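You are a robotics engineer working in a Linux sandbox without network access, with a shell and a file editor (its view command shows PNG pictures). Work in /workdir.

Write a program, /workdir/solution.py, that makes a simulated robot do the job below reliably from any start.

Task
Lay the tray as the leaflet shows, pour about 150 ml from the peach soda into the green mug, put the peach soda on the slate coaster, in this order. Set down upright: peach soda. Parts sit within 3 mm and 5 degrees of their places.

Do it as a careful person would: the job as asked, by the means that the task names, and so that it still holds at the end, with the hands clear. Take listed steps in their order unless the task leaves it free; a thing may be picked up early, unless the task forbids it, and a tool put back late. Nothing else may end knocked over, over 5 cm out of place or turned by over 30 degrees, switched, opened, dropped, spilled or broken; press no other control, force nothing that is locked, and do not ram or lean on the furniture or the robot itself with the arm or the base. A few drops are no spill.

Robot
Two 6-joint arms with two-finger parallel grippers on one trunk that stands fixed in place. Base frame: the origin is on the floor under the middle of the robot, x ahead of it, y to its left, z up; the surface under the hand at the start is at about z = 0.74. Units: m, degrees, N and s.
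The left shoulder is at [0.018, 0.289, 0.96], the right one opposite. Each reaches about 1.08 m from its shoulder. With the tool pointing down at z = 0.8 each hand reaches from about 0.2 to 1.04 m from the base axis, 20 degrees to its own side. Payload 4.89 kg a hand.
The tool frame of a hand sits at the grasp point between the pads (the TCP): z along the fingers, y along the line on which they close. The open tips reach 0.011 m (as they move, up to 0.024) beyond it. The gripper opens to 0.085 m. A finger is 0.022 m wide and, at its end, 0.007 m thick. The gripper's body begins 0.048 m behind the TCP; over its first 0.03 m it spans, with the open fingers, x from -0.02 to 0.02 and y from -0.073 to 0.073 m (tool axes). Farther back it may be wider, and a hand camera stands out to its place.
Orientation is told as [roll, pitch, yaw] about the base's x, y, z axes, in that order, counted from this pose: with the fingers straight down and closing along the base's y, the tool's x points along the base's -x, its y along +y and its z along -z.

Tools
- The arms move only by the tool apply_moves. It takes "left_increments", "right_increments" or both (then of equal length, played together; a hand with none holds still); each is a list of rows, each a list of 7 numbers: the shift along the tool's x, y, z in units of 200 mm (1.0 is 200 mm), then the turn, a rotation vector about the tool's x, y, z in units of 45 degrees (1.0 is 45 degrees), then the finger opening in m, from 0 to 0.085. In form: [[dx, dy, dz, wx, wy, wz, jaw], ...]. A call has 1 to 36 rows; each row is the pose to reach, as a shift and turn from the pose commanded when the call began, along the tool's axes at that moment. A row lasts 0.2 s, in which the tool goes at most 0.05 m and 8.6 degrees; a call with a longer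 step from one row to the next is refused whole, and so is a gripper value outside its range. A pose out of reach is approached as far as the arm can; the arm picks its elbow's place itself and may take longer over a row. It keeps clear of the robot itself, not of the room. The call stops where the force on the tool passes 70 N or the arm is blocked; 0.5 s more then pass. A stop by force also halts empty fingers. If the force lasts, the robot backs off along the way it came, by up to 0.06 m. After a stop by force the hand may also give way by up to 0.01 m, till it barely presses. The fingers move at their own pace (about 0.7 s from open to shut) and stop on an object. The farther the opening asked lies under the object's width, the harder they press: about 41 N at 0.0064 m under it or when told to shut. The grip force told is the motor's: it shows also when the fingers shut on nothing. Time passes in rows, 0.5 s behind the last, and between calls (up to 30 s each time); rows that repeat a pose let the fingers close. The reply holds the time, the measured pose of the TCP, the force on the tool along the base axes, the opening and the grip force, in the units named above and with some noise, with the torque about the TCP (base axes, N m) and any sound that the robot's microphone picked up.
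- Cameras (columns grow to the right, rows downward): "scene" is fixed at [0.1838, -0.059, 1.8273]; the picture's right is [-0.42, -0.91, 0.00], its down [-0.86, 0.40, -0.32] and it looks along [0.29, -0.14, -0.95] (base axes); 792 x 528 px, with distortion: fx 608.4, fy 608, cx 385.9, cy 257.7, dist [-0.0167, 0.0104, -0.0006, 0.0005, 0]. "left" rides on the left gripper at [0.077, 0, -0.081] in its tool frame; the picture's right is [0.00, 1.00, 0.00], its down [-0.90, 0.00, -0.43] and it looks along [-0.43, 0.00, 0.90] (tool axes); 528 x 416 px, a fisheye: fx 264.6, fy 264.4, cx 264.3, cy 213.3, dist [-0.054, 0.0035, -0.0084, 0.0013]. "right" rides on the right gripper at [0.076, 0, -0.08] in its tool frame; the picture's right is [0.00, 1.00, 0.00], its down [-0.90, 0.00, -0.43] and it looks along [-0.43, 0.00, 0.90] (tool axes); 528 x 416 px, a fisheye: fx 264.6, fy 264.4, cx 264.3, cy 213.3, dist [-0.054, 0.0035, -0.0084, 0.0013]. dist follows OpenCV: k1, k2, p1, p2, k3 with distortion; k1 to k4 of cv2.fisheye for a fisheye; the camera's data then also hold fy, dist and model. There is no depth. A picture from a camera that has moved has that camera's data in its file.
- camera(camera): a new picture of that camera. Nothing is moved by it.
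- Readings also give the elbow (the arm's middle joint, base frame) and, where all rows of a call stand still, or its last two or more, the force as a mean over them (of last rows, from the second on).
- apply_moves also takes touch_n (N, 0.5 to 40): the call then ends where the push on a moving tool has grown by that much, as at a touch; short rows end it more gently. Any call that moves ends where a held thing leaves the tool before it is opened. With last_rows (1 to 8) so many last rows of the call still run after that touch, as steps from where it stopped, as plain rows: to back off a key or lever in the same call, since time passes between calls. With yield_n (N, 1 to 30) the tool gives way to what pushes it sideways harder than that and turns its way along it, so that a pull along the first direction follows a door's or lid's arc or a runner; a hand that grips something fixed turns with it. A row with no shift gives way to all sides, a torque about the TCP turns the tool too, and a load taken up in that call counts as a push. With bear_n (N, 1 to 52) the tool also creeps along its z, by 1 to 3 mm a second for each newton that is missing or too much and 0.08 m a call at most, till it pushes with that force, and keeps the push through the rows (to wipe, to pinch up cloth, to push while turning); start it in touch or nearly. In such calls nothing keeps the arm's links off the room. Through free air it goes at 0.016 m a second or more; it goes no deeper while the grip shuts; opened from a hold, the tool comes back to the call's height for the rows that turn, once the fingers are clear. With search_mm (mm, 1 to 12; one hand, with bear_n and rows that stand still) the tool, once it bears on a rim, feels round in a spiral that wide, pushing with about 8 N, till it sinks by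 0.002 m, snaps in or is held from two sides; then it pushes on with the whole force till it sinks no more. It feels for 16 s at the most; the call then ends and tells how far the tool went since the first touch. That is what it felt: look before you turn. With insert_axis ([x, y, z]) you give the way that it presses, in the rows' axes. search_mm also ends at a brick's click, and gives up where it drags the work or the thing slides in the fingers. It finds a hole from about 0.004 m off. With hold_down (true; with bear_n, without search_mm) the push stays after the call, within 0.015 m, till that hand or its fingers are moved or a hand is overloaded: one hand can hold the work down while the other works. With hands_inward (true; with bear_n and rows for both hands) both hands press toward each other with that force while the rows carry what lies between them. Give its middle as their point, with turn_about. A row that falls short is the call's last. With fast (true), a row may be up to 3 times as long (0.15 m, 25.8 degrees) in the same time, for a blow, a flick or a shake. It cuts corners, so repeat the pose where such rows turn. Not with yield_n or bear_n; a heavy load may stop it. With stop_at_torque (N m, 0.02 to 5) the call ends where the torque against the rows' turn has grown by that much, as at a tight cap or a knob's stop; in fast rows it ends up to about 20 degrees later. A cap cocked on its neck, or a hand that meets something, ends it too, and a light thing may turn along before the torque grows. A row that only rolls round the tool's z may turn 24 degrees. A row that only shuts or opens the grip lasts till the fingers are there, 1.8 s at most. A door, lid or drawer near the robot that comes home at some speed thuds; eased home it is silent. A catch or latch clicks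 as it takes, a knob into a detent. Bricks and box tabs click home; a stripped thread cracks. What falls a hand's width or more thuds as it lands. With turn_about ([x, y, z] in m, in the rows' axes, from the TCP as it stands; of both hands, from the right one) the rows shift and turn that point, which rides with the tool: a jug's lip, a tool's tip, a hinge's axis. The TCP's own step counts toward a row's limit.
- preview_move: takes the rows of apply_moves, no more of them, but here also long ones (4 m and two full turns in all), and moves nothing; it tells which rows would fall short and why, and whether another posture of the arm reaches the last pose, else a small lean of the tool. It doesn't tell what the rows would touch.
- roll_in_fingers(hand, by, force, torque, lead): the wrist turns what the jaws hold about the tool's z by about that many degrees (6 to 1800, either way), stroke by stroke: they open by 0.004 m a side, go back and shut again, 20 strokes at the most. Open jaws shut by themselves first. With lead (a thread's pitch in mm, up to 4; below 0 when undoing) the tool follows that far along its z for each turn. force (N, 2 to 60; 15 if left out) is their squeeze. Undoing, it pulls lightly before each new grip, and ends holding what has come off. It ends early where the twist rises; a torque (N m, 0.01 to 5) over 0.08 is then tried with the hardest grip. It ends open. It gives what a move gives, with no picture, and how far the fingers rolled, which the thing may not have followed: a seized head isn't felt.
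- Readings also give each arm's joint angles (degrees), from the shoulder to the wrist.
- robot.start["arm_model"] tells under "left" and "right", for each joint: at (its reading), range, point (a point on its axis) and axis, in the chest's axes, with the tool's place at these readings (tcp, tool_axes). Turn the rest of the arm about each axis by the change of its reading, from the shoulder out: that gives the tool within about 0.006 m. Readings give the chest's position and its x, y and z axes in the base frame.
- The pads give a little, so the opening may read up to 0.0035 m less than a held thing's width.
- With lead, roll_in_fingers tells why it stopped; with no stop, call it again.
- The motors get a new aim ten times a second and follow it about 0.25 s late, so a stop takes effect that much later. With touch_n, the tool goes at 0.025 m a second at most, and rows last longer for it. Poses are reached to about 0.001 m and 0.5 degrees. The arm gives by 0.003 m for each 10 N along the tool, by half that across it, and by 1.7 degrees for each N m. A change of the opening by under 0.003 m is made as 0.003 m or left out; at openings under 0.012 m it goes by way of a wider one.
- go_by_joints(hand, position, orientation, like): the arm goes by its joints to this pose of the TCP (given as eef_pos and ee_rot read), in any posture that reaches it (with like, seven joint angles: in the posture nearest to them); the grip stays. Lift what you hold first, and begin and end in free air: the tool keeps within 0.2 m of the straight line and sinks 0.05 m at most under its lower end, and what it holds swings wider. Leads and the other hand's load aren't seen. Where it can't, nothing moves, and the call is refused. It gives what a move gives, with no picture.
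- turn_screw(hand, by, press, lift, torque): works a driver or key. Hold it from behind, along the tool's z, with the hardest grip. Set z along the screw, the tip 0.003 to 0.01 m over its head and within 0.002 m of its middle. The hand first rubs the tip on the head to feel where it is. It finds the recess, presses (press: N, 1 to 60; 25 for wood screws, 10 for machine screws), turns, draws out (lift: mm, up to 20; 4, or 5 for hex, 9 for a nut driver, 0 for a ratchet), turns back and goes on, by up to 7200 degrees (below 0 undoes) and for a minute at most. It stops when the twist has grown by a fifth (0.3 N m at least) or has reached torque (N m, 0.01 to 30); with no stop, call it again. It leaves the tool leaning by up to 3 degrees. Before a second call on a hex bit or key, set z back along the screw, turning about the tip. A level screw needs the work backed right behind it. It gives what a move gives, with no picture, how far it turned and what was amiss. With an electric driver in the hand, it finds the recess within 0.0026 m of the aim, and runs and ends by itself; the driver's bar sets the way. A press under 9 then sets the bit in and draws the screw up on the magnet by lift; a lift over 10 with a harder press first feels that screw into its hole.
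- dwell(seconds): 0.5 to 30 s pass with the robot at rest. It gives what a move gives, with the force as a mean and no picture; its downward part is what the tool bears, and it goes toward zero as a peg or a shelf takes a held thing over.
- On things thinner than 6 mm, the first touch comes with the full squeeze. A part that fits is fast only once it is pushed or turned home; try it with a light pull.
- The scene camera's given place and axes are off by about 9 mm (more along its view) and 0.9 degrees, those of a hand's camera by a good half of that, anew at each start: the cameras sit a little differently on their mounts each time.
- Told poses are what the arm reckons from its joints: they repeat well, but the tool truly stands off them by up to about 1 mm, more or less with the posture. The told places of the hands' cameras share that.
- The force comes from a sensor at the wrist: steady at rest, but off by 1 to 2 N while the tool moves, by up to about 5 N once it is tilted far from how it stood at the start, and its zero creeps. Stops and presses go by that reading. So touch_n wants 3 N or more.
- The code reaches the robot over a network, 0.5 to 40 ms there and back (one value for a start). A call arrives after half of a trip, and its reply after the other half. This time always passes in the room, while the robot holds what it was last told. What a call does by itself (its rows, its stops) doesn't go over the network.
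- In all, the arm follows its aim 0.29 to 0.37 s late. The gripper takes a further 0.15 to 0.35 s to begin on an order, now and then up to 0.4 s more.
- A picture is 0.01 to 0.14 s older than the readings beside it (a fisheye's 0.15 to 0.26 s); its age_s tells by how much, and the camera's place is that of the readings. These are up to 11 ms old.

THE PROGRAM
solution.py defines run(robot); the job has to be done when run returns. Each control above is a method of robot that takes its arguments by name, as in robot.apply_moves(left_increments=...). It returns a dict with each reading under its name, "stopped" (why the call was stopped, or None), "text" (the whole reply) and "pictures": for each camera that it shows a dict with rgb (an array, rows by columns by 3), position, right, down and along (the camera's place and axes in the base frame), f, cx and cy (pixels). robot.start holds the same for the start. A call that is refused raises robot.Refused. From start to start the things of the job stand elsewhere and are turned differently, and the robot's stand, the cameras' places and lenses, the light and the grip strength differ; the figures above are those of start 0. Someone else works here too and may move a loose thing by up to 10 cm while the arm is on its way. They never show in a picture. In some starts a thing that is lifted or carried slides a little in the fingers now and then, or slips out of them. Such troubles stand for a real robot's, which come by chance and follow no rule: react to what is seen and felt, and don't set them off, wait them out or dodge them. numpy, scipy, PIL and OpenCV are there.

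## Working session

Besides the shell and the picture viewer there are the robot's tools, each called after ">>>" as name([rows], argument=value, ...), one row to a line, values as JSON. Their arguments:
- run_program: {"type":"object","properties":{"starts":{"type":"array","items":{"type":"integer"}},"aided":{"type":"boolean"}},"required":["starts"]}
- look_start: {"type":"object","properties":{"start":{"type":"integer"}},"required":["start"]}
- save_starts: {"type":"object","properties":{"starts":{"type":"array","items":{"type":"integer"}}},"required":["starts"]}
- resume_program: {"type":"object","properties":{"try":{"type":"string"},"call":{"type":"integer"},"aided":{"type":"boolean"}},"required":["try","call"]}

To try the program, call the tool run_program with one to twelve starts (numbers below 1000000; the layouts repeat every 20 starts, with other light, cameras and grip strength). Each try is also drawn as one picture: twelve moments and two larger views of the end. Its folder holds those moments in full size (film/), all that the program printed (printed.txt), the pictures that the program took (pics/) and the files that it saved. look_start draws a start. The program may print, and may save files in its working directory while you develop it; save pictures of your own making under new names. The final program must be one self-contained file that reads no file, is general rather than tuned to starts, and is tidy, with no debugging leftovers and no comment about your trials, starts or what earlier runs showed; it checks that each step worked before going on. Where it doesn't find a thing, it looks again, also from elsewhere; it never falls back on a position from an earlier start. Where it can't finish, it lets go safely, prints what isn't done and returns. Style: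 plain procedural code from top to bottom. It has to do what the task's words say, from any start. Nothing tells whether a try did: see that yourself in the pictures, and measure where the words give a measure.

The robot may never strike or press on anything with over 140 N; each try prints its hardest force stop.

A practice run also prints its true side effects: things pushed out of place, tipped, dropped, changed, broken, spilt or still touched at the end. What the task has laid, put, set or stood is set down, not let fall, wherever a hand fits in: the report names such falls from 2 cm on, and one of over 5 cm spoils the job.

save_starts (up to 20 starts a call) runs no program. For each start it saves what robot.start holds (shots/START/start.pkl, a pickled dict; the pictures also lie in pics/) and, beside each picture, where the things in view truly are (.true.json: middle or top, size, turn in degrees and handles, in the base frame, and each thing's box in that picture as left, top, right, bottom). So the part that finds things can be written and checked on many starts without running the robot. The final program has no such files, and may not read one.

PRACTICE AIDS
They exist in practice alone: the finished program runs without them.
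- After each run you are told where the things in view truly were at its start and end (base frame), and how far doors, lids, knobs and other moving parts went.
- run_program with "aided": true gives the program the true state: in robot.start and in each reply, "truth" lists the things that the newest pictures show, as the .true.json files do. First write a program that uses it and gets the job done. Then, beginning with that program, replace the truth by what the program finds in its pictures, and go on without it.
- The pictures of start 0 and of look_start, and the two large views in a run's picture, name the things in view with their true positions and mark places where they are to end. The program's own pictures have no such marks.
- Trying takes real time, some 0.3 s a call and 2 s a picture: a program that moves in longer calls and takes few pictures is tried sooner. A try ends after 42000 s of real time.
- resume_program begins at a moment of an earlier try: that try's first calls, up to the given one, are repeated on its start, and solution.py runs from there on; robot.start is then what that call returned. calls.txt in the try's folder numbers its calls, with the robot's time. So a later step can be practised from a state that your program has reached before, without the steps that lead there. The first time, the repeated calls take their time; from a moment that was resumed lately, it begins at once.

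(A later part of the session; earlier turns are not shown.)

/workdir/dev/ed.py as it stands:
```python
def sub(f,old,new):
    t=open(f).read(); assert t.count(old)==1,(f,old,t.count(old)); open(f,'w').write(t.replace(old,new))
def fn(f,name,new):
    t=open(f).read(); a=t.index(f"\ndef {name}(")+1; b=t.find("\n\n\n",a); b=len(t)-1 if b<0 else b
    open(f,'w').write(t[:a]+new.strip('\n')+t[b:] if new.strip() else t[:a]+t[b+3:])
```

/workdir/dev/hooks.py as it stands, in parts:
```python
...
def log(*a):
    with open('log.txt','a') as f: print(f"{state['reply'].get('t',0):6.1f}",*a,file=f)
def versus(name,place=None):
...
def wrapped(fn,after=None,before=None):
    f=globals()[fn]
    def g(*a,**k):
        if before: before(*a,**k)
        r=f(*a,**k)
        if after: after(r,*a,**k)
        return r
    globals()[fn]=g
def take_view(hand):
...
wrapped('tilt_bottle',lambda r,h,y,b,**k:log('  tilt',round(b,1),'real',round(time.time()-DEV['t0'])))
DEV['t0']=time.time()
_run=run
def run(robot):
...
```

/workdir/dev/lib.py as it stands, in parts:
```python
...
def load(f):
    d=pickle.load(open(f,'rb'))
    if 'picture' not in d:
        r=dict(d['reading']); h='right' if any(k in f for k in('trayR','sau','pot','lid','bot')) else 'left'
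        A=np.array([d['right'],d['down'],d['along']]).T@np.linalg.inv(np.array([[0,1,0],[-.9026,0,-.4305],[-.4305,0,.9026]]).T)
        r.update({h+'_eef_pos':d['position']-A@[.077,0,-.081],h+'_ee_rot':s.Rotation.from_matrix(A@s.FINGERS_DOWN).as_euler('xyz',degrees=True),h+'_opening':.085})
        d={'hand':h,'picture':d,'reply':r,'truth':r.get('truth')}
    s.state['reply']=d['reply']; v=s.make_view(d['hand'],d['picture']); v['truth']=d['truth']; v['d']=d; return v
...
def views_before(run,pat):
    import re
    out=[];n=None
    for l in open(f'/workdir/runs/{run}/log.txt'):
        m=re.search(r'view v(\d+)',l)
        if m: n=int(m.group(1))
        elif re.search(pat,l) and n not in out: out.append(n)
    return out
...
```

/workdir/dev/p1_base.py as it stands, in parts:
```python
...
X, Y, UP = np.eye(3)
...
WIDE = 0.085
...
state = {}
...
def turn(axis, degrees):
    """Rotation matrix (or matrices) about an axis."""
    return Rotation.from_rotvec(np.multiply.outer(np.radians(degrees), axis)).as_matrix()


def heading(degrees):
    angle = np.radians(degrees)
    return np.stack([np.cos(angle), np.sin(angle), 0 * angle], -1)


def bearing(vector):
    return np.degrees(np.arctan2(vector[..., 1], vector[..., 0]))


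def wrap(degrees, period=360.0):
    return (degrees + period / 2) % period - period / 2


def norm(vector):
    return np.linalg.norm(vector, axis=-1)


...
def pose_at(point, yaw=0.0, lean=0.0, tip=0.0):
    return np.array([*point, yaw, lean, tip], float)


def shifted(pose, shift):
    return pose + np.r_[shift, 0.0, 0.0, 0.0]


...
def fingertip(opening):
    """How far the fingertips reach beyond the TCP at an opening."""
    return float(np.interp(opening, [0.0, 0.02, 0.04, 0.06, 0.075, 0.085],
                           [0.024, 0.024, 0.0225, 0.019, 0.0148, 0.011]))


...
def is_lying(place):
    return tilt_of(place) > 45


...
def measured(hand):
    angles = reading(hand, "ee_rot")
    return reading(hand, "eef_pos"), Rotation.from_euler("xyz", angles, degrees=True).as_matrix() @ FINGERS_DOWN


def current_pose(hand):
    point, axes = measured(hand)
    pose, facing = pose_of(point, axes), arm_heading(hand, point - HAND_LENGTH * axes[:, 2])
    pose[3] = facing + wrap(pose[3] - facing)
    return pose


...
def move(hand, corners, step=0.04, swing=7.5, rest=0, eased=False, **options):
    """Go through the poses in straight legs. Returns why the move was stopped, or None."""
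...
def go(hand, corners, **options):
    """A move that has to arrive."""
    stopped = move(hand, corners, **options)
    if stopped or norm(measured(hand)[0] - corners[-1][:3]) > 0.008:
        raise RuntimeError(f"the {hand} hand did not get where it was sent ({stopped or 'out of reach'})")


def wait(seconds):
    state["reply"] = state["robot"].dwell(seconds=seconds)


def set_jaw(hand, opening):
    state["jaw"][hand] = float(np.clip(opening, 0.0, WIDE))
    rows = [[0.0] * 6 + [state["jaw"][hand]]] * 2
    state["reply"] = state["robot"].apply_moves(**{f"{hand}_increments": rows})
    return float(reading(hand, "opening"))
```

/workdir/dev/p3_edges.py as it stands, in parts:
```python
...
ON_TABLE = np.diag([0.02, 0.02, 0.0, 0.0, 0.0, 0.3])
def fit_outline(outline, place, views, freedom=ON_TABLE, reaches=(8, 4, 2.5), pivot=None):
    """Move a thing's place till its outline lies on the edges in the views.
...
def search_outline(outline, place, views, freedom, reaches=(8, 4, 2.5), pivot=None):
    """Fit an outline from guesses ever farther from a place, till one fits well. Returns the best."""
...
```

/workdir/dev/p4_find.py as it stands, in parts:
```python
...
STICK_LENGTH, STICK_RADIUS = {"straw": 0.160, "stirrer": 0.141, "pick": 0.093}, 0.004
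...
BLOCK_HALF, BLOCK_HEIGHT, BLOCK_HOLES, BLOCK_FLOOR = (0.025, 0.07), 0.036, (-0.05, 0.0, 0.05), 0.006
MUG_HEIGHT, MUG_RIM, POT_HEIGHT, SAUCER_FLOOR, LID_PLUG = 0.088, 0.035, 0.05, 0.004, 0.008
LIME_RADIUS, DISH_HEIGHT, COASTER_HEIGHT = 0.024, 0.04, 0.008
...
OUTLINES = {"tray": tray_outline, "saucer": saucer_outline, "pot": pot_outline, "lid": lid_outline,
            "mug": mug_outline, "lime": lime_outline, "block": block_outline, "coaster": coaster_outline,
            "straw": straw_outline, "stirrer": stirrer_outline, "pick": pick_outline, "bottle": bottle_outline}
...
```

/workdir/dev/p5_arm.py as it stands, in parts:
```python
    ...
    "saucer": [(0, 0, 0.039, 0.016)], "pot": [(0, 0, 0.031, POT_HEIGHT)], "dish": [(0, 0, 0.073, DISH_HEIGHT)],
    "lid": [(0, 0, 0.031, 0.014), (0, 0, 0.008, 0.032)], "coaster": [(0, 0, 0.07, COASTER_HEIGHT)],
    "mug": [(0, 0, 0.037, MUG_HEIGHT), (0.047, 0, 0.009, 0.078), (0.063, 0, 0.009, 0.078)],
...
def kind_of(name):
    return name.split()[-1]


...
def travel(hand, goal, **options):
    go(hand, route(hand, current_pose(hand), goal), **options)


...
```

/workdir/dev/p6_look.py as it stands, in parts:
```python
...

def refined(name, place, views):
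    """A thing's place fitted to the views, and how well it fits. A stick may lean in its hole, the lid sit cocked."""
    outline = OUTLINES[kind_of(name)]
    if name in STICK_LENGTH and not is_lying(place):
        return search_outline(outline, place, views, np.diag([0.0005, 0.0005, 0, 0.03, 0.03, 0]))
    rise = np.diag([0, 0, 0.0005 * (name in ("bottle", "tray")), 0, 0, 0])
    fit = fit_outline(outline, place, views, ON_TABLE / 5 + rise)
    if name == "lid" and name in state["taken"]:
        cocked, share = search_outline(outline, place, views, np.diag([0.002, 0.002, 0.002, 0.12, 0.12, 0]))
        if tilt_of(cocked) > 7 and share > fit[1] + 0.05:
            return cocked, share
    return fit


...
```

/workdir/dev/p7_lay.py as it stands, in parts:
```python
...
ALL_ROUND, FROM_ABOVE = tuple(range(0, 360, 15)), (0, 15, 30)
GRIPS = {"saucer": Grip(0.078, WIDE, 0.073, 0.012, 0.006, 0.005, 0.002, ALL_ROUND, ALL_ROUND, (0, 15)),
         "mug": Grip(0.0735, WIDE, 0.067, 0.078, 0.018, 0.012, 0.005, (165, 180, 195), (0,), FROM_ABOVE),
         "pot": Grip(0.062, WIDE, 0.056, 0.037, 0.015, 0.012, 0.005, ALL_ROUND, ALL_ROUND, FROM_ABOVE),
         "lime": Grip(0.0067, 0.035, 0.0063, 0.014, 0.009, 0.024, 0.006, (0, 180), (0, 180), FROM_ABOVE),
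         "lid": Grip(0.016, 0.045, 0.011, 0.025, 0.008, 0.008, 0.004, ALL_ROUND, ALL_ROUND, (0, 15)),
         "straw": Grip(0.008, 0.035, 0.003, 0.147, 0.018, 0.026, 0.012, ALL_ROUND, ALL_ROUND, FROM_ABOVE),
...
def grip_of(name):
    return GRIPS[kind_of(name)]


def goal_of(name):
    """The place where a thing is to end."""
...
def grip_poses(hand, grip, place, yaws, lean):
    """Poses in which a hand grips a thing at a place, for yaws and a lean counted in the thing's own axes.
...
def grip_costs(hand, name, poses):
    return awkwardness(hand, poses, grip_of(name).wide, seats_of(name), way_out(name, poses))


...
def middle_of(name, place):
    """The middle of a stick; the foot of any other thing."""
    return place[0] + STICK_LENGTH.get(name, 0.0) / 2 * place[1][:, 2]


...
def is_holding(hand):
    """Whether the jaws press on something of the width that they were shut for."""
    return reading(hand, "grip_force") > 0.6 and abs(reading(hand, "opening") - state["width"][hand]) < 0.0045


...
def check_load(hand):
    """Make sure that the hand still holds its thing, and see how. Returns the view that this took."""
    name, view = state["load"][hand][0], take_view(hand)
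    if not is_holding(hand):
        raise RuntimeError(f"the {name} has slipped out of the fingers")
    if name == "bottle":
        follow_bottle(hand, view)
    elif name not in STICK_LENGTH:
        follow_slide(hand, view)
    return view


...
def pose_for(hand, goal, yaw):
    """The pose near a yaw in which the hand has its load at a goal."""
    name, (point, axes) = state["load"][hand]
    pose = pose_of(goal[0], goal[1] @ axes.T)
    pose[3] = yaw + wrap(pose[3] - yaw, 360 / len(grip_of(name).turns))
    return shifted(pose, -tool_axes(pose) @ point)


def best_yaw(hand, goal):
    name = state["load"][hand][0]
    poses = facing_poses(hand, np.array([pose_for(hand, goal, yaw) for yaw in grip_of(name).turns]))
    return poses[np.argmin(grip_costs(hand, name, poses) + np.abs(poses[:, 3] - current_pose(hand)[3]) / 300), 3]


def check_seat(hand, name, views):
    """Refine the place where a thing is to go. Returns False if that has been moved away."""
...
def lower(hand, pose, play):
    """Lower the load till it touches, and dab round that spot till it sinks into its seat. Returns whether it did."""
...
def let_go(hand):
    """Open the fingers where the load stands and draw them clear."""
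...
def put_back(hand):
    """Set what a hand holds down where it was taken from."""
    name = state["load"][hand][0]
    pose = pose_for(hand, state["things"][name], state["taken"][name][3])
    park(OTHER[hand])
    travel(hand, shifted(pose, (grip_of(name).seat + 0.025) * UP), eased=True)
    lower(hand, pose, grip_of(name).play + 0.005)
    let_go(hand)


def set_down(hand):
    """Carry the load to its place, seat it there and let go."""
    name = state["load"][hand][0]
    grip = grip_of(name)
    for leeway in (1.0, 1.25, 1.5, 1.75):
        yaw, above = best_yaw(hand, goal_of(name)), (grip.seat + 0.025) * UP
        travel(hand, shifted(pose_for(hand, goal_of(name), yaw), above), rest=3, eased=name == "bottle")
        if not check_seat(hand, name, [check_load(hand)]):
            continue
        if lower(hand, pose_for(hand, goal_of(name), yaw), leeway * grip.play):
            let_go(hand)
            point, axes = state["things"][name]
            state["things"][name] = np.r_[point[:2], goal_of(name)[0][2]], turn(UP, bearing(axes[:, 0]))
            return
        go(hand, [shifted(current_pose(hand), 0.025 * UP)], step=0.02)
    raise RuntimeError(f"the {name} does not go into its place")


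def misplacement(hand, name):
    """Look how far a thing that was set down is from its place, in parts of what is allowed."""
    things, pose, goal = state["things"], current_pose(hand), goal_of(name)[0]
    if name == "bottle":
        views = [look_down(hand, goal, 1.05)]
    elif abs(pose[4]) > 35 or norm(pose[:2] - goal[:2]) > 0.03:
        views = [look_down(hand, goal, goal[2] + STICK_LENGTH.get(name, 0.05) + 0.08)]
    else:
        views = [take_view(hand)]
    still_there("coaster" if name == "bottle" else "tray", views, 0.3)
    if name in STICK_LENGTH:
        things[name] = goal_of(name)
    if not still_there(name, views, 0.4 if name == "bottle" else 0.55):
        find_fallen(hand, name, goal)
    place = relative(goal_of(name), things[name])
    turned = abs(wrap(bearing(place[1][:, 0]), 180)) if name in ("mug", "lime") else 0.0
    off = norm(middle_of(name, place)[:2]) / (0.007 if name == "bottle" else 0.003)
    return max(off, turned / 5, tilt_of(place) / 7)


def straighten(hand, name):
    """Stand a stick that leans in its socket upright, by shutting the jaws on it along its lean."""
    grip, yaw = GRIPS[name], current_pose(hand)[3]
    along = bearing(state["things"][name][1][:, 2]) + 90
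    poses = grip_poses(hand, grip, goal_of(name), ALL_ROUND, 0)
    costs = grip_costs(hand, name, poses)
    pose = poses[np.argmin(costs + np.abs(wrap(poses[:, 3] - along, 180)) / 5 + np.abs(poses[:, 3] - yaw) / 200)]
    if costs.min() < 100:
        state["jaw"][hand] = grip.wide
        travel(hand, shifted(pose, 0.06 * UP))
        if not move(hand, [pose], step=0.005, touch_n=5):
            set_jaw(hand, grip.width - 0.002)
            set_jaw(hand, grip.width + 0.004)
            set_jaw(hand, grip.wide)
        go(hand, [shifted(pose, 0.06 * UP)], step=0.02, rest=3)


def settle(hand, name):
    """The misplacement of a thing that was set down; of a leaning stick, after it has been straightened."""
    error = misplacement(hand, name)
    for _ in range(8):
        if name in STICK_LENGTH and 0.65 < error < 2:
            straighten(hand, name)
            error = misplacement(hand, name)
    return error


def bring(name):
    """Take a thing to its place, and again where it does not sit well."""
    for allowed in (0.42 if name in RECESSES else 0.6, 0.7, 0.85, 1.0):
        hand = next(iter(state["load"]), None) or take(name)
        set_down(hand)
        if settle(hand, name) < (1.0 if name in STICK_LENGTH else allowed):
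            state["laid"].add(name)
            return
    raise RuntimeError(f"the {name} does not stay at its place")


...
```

```bash
cd /workdir/dev; cat > e1.py <<'EOF'
from ed import *
fn('p6_look.py','refined','''def refined(name, place, views):
    """A thing's place fitted to the views, and how well it fits. A standing stick may lean in its hole."""
    outline = OUTLINES[kind_of(name)]
    if name in STICK_LENGTH and not is_lying(place):
        return search_outline(outline, place, views, np.diag([0.0005, 0.0005, 0, 0.03, 0.03, 0]))
    rise = np.diag([0, 0, 0.0005 * (name in ("bottle", "tray")), 0, 0, 0])
    return fit_outline(outline, place, views, ON_TABLE / 5 + rise)
''')
f='p7_lay.py'
sub(f,'0.025, 0.008, 0.008, 0.004, ALL_ROUND','0.025, 0.008, 0.008, 0.005, ALL_ROUND')
sub(f,'''    elif name not in STICK_LENGTH:
        follow_slide''','''    elif name not in ("lid", *STICK_LENGTH):
        follow_slide''')
sub('p4_find.py','MUG_HEIGHT, MUG_RIM, POT_HEIGHT, SAUCER_FLOOR, LID_PLUG = 0.088, 0.035, 0.05, 0.004, 0.008','MUG_HEIGHT, MUG_RIM, POT_HEIGHT, SAUCER_FLOOR, LID_PLUG, LID_HEIGHT = 0.088, 0.035, 0.05, 0.004, 0.008, 0.032')
sub('p5_arm.py','(0, 0, 0.008, 0.032)]','(0, 0, 0.008, LID_HEIGHT)]')
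fn(f,'set_down','''def set_down(hand):
    """Carry the load to its place, seat it there and let go. Returns False where it does not go in."""
    name = state["load"][hand][0]
    grip = grip_of(name)
    for leeway in (1.0, 1.2, 1.4):
        yaw, above = best_yaw(hand, goal_of(name)), (grip.seat + 0.025) * UP
        travel(hand, shifted(pose_for(hand, goal_of(name), yaw), above), rest=3, eased=name == "bottle")
        if check_seat(hand, name, [check_load(hand)]) and lower(hand, pose_for(hand, goal_of(name), yaw), leeway):
            let_go(hand)
            point, axes = state["things"][name]
            state["things"][name] = np.r_[point[:2], goal_of(name)[0][2]], turn(UP, bearing(axes[:, 0]))
            return True
        go(hand, [shifted(current_pose(hand), 0.025 * UP)], step=0.02)
    return False
''')
fn(f,'lower','''def lower(hand, pose, leeway):
    """Lower the load till it touches, and dab round that spot till it sinks into its seat. Returns whether it did."""
    name = state["load"][hand][0]
    grip, deepest = grip_of(name), -0.002 if name == "lime" else -0.008
    over = np.r_[pose[:2], measured(hand)[0][2], pose[3:]]
    move(hand, [over, shifted(pose, (grip.seat + 0.005) * UP)], step=0.004, touch_n=4)
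    for count in range(24 if name in STICK_LENGTH else 8):
        aim = shifted(pose, 0.0013 * leeway * np.sqrt(count) * heading(137.5 * count))
        if count:
            clear = max(measured(hand)[0][2] - pose[2], grip.seat) + 0.004
            go(hand, [np.r_[measured(hand)[0][:2], pose[2] + clear, pose[3:]], shifted(aim, clear * UP)])
        move(hand, [shifted(aim, deepest * UP)], step=0.002, touch_n=4)
        if not is_holding(hand):
            raise RuntimeError(f"the {name} has slipped out of the fingers")
        if measured(hand)[0][2] - pose[2] < leeway * grip.play:
            return True
    return False
''')
sub(f,'    lower(hand, pose, grip_of(name).play + 0.005)\n','    lower(hand, pose, 1.4)\n')
sub(f,'''    off = norm(middle_of(name, place)[:2]) / (0.007 if name == "bottle" else 0.003)
''','''    off = norm(np.r_[middle_of(name, place)[:2], place[0][2]]) / (0.007 if name == "bottle" else 0.003)
''')
fn(f,'straighten','''def centre_between_jaws(hand, name, along):
    """Line a thing up in its seat by shutting the jaws on it along a bearing."""
    grip, yaw = GRIPS[name], current_pose(hand)[3]
    poses = grip_poses(hand, grip, goal_of(name), ALL_ROUND, 0)
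    costs = grip_costs(hand, name, poses)
    pose = poses[np.argmin(costs + np.abs(wrap(poses[:, 3] + 90 - along, 180)) / 5 + np.abs(poses[:, 3] - yaw) / 200)]
    if costs.min() < 100:
        state["jaw"][hand] = grip.wide
        travel(hand, shifted(pose, 0.07 * UP), rest=3)
        if not move(hand, [pose], step=0.005, touch_n=5):
            set_jaw(hand, grip.width - 0.002)
            set_jaw(hand, grip.width + 0.004)
            set_jaw(hand, grip.wide)
        go(hand, [shifted(pose, 0.06 * UP)], step=0.02, rest=3)


def straighten(hand, name):
    """Stand a stick that leans in its socket upright."""
    centre_between_jaws(hand, name, bearing(state["things"][name][1][:, 2]))


def lid_is_down(hand):
    """Feel for the top of the lid's knob with the shut fingers."""
    pose = pose_at(goal_of("lid")[0] + (LID_HEIGHT + fingertip(0.0)) * UP, current_pose(hand)[3])
    state["jaw"][hand] = 0.0
    travel(hand, shifted(pose, 0.02 * UP), rest=3)
    move(hand, [shifted(pose, -0.005 * UP)], step=0.0015, touch_n=3)
    rise = measured(hand)[0][2] - pose[2]
    go(hand, [shifted(pose, 0.07 * UP)], step=0.02)
    set_jaw(hand, WIDE)
    return rise < 0.002


def seat_lid(hand):
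    """Where the lid sits cocked on the rim, line it up with the pot so that it drops in. Returns whether it is down."""
    for along in (0, 90, 45, 135):
        if lid_is_down(hand):
            return True
        centre_between_jaws(hand, "pot", along)
    return lid_is_down(hand)
''')
fn(f,'settle','''def settle(hand, name):
    """The misplacement of a thing that was set down, once a cocked lid or a leaning stick has been put right."""
    if name == "lid" and not seat_lid(hand):
        return np.inf
    error = misplacement(hand, name)
    for _ in range(8):
        if name in STICK_LENGTH and 0.65 < error < 2:
            straighten(hand, name)
            error = misplacement(hand, name)
    return error
''')
sub(f,'''        set_down(hand)
        if settle(''','''        if not set_down(hand):
            put_back(hand)
        elif settle(''')
sub(f,'''f"the {name} does not stay at its place")''','''f"the {name} does not go into its place")''')
sub('hooks.py',"DEV['t0']=time.time()\n","wrapped('lid_is_down',lambda r,h:log('  lid down' if r else '!!LID COCKED',versus('lid')))\nwrapped('put_back',before=lambda h:log('!!put back'))\nDEV['t0']=time.time()\n")
EOF
python3 e1.py; cat > mkstate.py <<'EOF'
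# mkstate.py RUN N : writes st.py, which restores the program's state as it was at view N
import pickle,sys,base64
d=pickle.load(open(f'/workdir/runs/{sys.argv[1]}/v{sys.argv[2]}.pkl','rb'))
open('st.py','w').write(f"\nimport base64\ndef restore(robot):\n    state.update(pickle.loads(base64.b64decode({base64.b64encode(pickle.dumps(d['state']))})),robot=robot,reply=robot.start)\n    wait(0.5)\n")
EOF
python3 mkstate.py 020_start208 $(python3 -c "
from lib import *; print(views_before('020_start208','SITS.* lid')[0])"); cat > x11.py <<'EOF'

def run(robot):
    restore(robot); h='right'; take_view(h); log('RESULT',settle(h,'lid'))
    _pf=pose_for
    for k,e in enumerate((2.2,2.5,3,2.2,4,2.6)):
        off=e/1000*heading(30+100*k)
        globals()['pose_for']=lambda *a:shifted(_pf(*a),off)
        log('TEST',off*1000); bring('lid'); log('RESULT',versus('lid'),versus('pot'))
EOF
./build.sh hooks.py st.py x11.py
```

```text
1871 ../solution.py
```

>>> resume_program(try="019_start208", call=131, aided=true)

```text
start 208: the program crashed; ended at 313 s after 55 calls; force stops 0; side effects: none; picture: runs/023_start208/film.png
truly, at the start (base frame, m): cork saucer middle [0.661, 0.484, 0.748], turned -9.0 degrees; cork saucer middle [0.366, -0.151, 0.748], turned 125.0 degrees; green mug middle [0.37, 0.212, 0.784], turned 105.0 degrees; lime slice middle [0.415, 0.339, 0.78], turned 29.0 degrees; olive pot middle [0.609, -0.183, 0.765], turned 120.0 degrees; olive pot lid middle [0.653, -0.342, 0.756], turned 175.0 degrees; steel straw middle [0.604, 0.27, 0.826], turned -62.0 degrees; stirrer middle [0.556, 0.358, 0.816], turned -62.0 degrees; olive pick middle [0.58, 0.314, 0.792], turned -62.0 degrees; peach soda middle [0.377, -0.294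, 0.847], turned 45.0 degrees; slate coaster top [0.522, -0.358, 0.748], turned 83.0 degrees; straw block middle [0.58, 0.314, 0.758], turned -62.0 degrees; drinks tray middle [0.54, 0.05, 0.76], turned -90.0 degrees; garnish dish middle [0.446, 0.357, 0.76], turned -61.0 degrees; slate coaster middle [0.522, -0.358, 0.744], turned 83.0 degrees
truly, at the end (base frame, m): cork saucer middle [0.523, 0.123, 0.757], turned -53.0 degrees; cork saucer middle [0.524, -0.022, 0.757], turned 128.0 degrees; green mug middle [0.524, 0.14, 0.797], turned 91.0 degrees; lime slice middle [0.558, 0.123, 0.841], turned 0.0 degrees; olive pot middle [0.526, -0.02, 0.778], turned 155.0 degrees; olive pot lid middle [0.525, -0.021, 0.811], turned -137.0 degrees; steel straw middle [0.604, 0.27, 0.826], turned -62.0 degrees; stirrer middle [0.556, 0.358, 0.816], turned -62.0 degrees; olive pick middle [0.58, 0.314, 0.792], turned -62.0 degrees; peach soda middle [0.377, -0.294, 0.847], turned 45.0 degrees; slate coaster top [0.522, -0.358, 0.748], turned 83.0 degrees; drinks tray middle [0.54, 0.05, 0.76], turned -90.0 degrees; leaflet middle [0.848, 0.094, 0.873], turned -74.0 degrees; straw block middle [0.58, 0.314, 0.758], turned -62.0 degrees; slate coaster middle [0.522, -0.358, 0.744], turned 83.0 degrees; garnish dish middle [0.446, 0.357, 0.76], turned -61.0 degrees
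Traceback (most recent call last):
  File "solution.py", line 1871, in run
    log('TEST',off*1000); bring('lid'); log('RESULT',versus('lid'),versus('pot'))
                          ~~~~~^^^^^^^
  File "solution.py", line 1583, in bring
    if not set_down(hand):
           ~~~~~~~~^^^^^^
  File "solution.py", line 1495, in set_down
    travel(hand, shifted(pose_for(hand, goal_of(name), yaw), above), rest=3, eased=name == "bottle")
    ~~~~~~^^^^^^^^^^^^^^^^^^^^^^^^^^^^^^^^^^^^^^^^^^^^^^^^^^^^^^^^^^^^^^^^^^^^^^^^^^^^^^^^^^^^^^^^^^
  File "solution.py", line 887, in travel
    go(hand, route(hand, current_pose(hand), goal), **options)
    ~~^^^^^^^^^^^^^^^^^^^^^^^^^^^^^^^^^^^^^^^^^^^^^^^^^^^^^^^^
  File "solution.py", line 171, in go
    raise RuntimeError(f"the {hand} hand did not get where it was sent ({stopped or 'out of reach'})")
RuntimeError: the left hand did not get where it was sent (stopped in row 5 (left hand): the held thing left the tool; the commanded pose is now the measured one)
```

```bash
cd /workdir; ls; wc -l dev/p*.py; cat dev/x11.py; cat runs/023_start208/log.txt | cut -c1-200 | head -200
```

```text
__pycache__
dev
pics
runs
shots
solution.py
start0
  184 dev/p1_base.py
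   67 dev/p2_cam.py
  159 dev/p3_edges.py
  305 dev/p4_find.py
  195 dev/p5_arm.py
  135 dev/p6_look.py
  565 dev/p7_lay.py
  137 dev/p8_pour.py
   41 dev/p9_run.py
   13 dev/pics.py
   11 dev/pm.py
 1812 total

def run(robot):
    restore(robot); h='right'; take_view(h); log('RESULT',settle(h,'lid'))
    _pf=pose_for
    for k,e in enumerate((2.2,2.5,3,2.2,4,2.6)):
        off=e/1000*heading(30+100*k)
        globals()['pose_for']=lambda *a:shifted(_pf(*a),off)
        log('TEST',off*1000); bring('lid'); log('RESULT',versus('lid'),versus('pot'))
 225.2 view v1 right
 225.2   route right 3 z 0.921 to [524.8 -20.4 870.9  30.4   0.    0. ]
 230.8   move right off [0.4 0.1 4.8] F [0.3 0.2 0.4] TOUCH 
 234.1   jaw right 85.0 84.8 N 0.1
 234.1   lid down [525.1 -20.2 810.9] tilt 0.0 yaw 30.0 | err [ 1.1 -0.2 -0.1] ttilt 0
 234.1 view v2 right
 234.1   there tray q 0.98 [540.   51.  760.7] tilt 0.0 yaw 0.2 | err [-0.   1.   0.7] ttilt 0
 234.1   there lid q 0.92 [524.7 -19.1 810.9] tilt 0.0 yaw 30.0 | err [ 0.7  0.9 -0.1] ttilt 0
 234.1 SITS lid 0.43 [0.2 1.3 0. ] tilt 0.0
 234.1 RESULT 0.43151942190689846
 234.1 TEST [1.9 1.1 0. ]
 234.1 plan lid 0 ('left', 0, 300)
 234.1   route right 3 z 1.1 to [ 360. -700. 1100.  -30.    0.    0.]
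 239.5   route left 3 z 1.1 to [524.7 -19.1 920.9 -30.    0.    0. ]
 245.5 view v3 left
 245.5   there lid q 0.93 [524.8 -19.6 810.9] tilt 0.0 yaw 30.0 | err [ 0.8  0.4 -0.1] ttilt 0
 246.9 view v4 left
 246.9   there lid q 0.86 [524.8 -19.5 810.9] tilt 0.0 yaw 30.0 | err [ 0.8  0.5 -0.1] ttilt 0
 249.7   move left off [ 0.2 -0.3  0.1] F [ 0.3 -0.1  0.3]  
 252.9   jaw left 11.0 16.1 N 17.6
 254.1   route left 3 z 0.889 to [526.7 -19.4 869.  -29.8  -0.1   0. ]
 255.9 view v5 left
 255.9   load lid q 0.86 d [0. 0. 0.] [526.1 -19.  843.9] tilt 0.1 yaw -30.0 | err [ 0.1 -0.   0.9] ttilt 0
 255.9   there tray q 0.72 [540.5  50.3 761.2] tilt 0.0 yaw -0.0 | err [0.5 0.3 1.2] ttilt 0
 257.8   move left off [ 0.4 -0.1  0.1] F [ 0.  -0.1  0. ]  
 260.2   move left off [ 0.1 -0.4  7.6] F [ 0.2 -0.7  0.7] TOUCH 
 260.2   lower [ 0.1 -0.4 -0.4] [-30.   -0.1   0. ]
 261.8   jaw left 45.0 44.9 N 0.1
 263.8   route left 3 z 0.921 to [524.8 -21.1 871.4 -30.    0.    0. ]
 269.4   move left off [ 0.2 -0.2  4.5] F [ 0.3 -0.1  0.2] TOUCH 
 272.8   jaw left 85.0 84.8 N 0.1
 272.8   lid down [526.9 -20.3 811.4] tilt 0.0 yaw -30.0 | err [ 0.9 -0.3  0.4] ttilt 0
 272.8 view v6 left
 272.8   there tray q 0.84 [540.5  50.5 761.3] tilt 0.0 yaw -0.0 | err [0.5 0.5 1.3] ttilt 0
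 272.8   there lid q 0.89 [526.8 -20.  811.4] tilt 0.0 yaw -30.0 | err [ 0.8 -0.   0.4] ttilt 0
 272.8 !!SITS NOT lid 0.7 [ 2.   0.7 -0.1] tilt 0.0
 272.8 plan lid 0 ('left', 0, 0)
 272.8   route left 3 z 0.922 to [526.8 -20.  921.4 -30.    0.    0. ]
 274.5 view v7 left
 274.5   there lid q 0.89 [526.7 -20.2 811.4] tilt 0.0 yaw -30.0 | err [ 0.7 -0.2  0.4] ttilt 0
 275.9 view v8 left
 275.9   there lid q 0.89 [526.8 -20.2 811.4] tilt 0.0 yaw -30.0 | err [ 0.8 -0.2  0.4] ttilt 0
 278.7   move left off [ 0.6 -0.1 -0.1] F [ 0.  -0.2  0.4]  
 281.9   jaw left 11.0 16.1 N 17.4
 283.1   route left 3 z 0.89 to [526.5 -19.5 869.6 -30.   -0.    0. ]
 284.9 view v9 left
 284.9   load lid q 0.89 d [0. 0. 0.] [526.6 -19.6 844.2] tilt 0.3 yaw -30.1 | err [ 0.6 -0.6  0.2] ttilt 0
 284.9   there tray q 0.75 [540.7  50.3 761.1] tilt 0.0 yaw 0.0 | err [0.7 0.3 1.1] ttilt 0
 286.8   move left off [-0.2  0.   0.4] F [ 0.5 -0.2 -0.2]  
 289.2   move left off [-0.2 -0.4  8. ] F [-0.7 -0.2  0.9] TOUCH 
 289.2   lower [-0.2 -0.4  0. ] [-30.  -0.   0.]
 290.6   jaw left 45.0 44.9 N 0.1
 292.6   route left 3 z 0.921 to [525.1 -21.  871.3 -30.1   0.    0. ]
 298.2   move left off [ 0.5 -0.1  4.8] F [-0.1  0.3  1.9] TOUCH 
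 301.6   jaw left 85.0 84.8 N 0.1
 301.6   lid down [526.8 -20.5 811.3] tilt 0.0 yaw -30.1 | err [-0.2 -0.5  0.3] ttilt 0
 301.6 view v10 left
 301.6   there tray q 0.85 [540.6  50.5 761.3] tilt 0.0 yaw 0.0 | err [0.6 0.5 1.3] ttilt 0
 301.6   there lid q 0.89 [527.1 -20.3 811.3] tilt 0.0 yaw -30.1 | err [ 0.1 -0.3  0.3] ttilt 0
 301.6 !!SITS NOT lid 0.72 [ 2.1  0.6 -0.2] tilt 0.0
 301.6 plan lid 0 ('left', 0, 0)
 301.6   route left 3 z 0.921 to [527.1 -20.3 921.3 -30.1   0.    0. ]
 303.3 view v11 left
 303.3   there lid q 0.88 [527.1 -20.3 811.3] tilt 0.0 yaw -30.1 | err [ 0.1 -0.3  0.3] ttilt 0
 304.8 view v12 left
 304.8   there lid q 0.88 [526.8 -20.2 811.3] tilt 0.0 yaw -30.1 | err [-0.2 -0.2  0.3] ttilt 0
 307.6   move left off [-0.3 -0.8  0.1] F [ 0.2 -0.4  0.6]  
 310.6   jaw left 11.0 16.1 N 17.0
 311.8   route left 3 z 0.889 to [526.7 -19.6 869.5 -30.   -0.5   0. ]
 313.0 !!SLID lid [ 0.9 -1.9 32.7] ttilt 0
 313.0   move left off [ 0.1 -0.4 -0.3] F [ 0.2 -0.1  0.9]  !!stopped in row 5 (left hand): the held thing left the tool; the commanded pose is now the measured one
```

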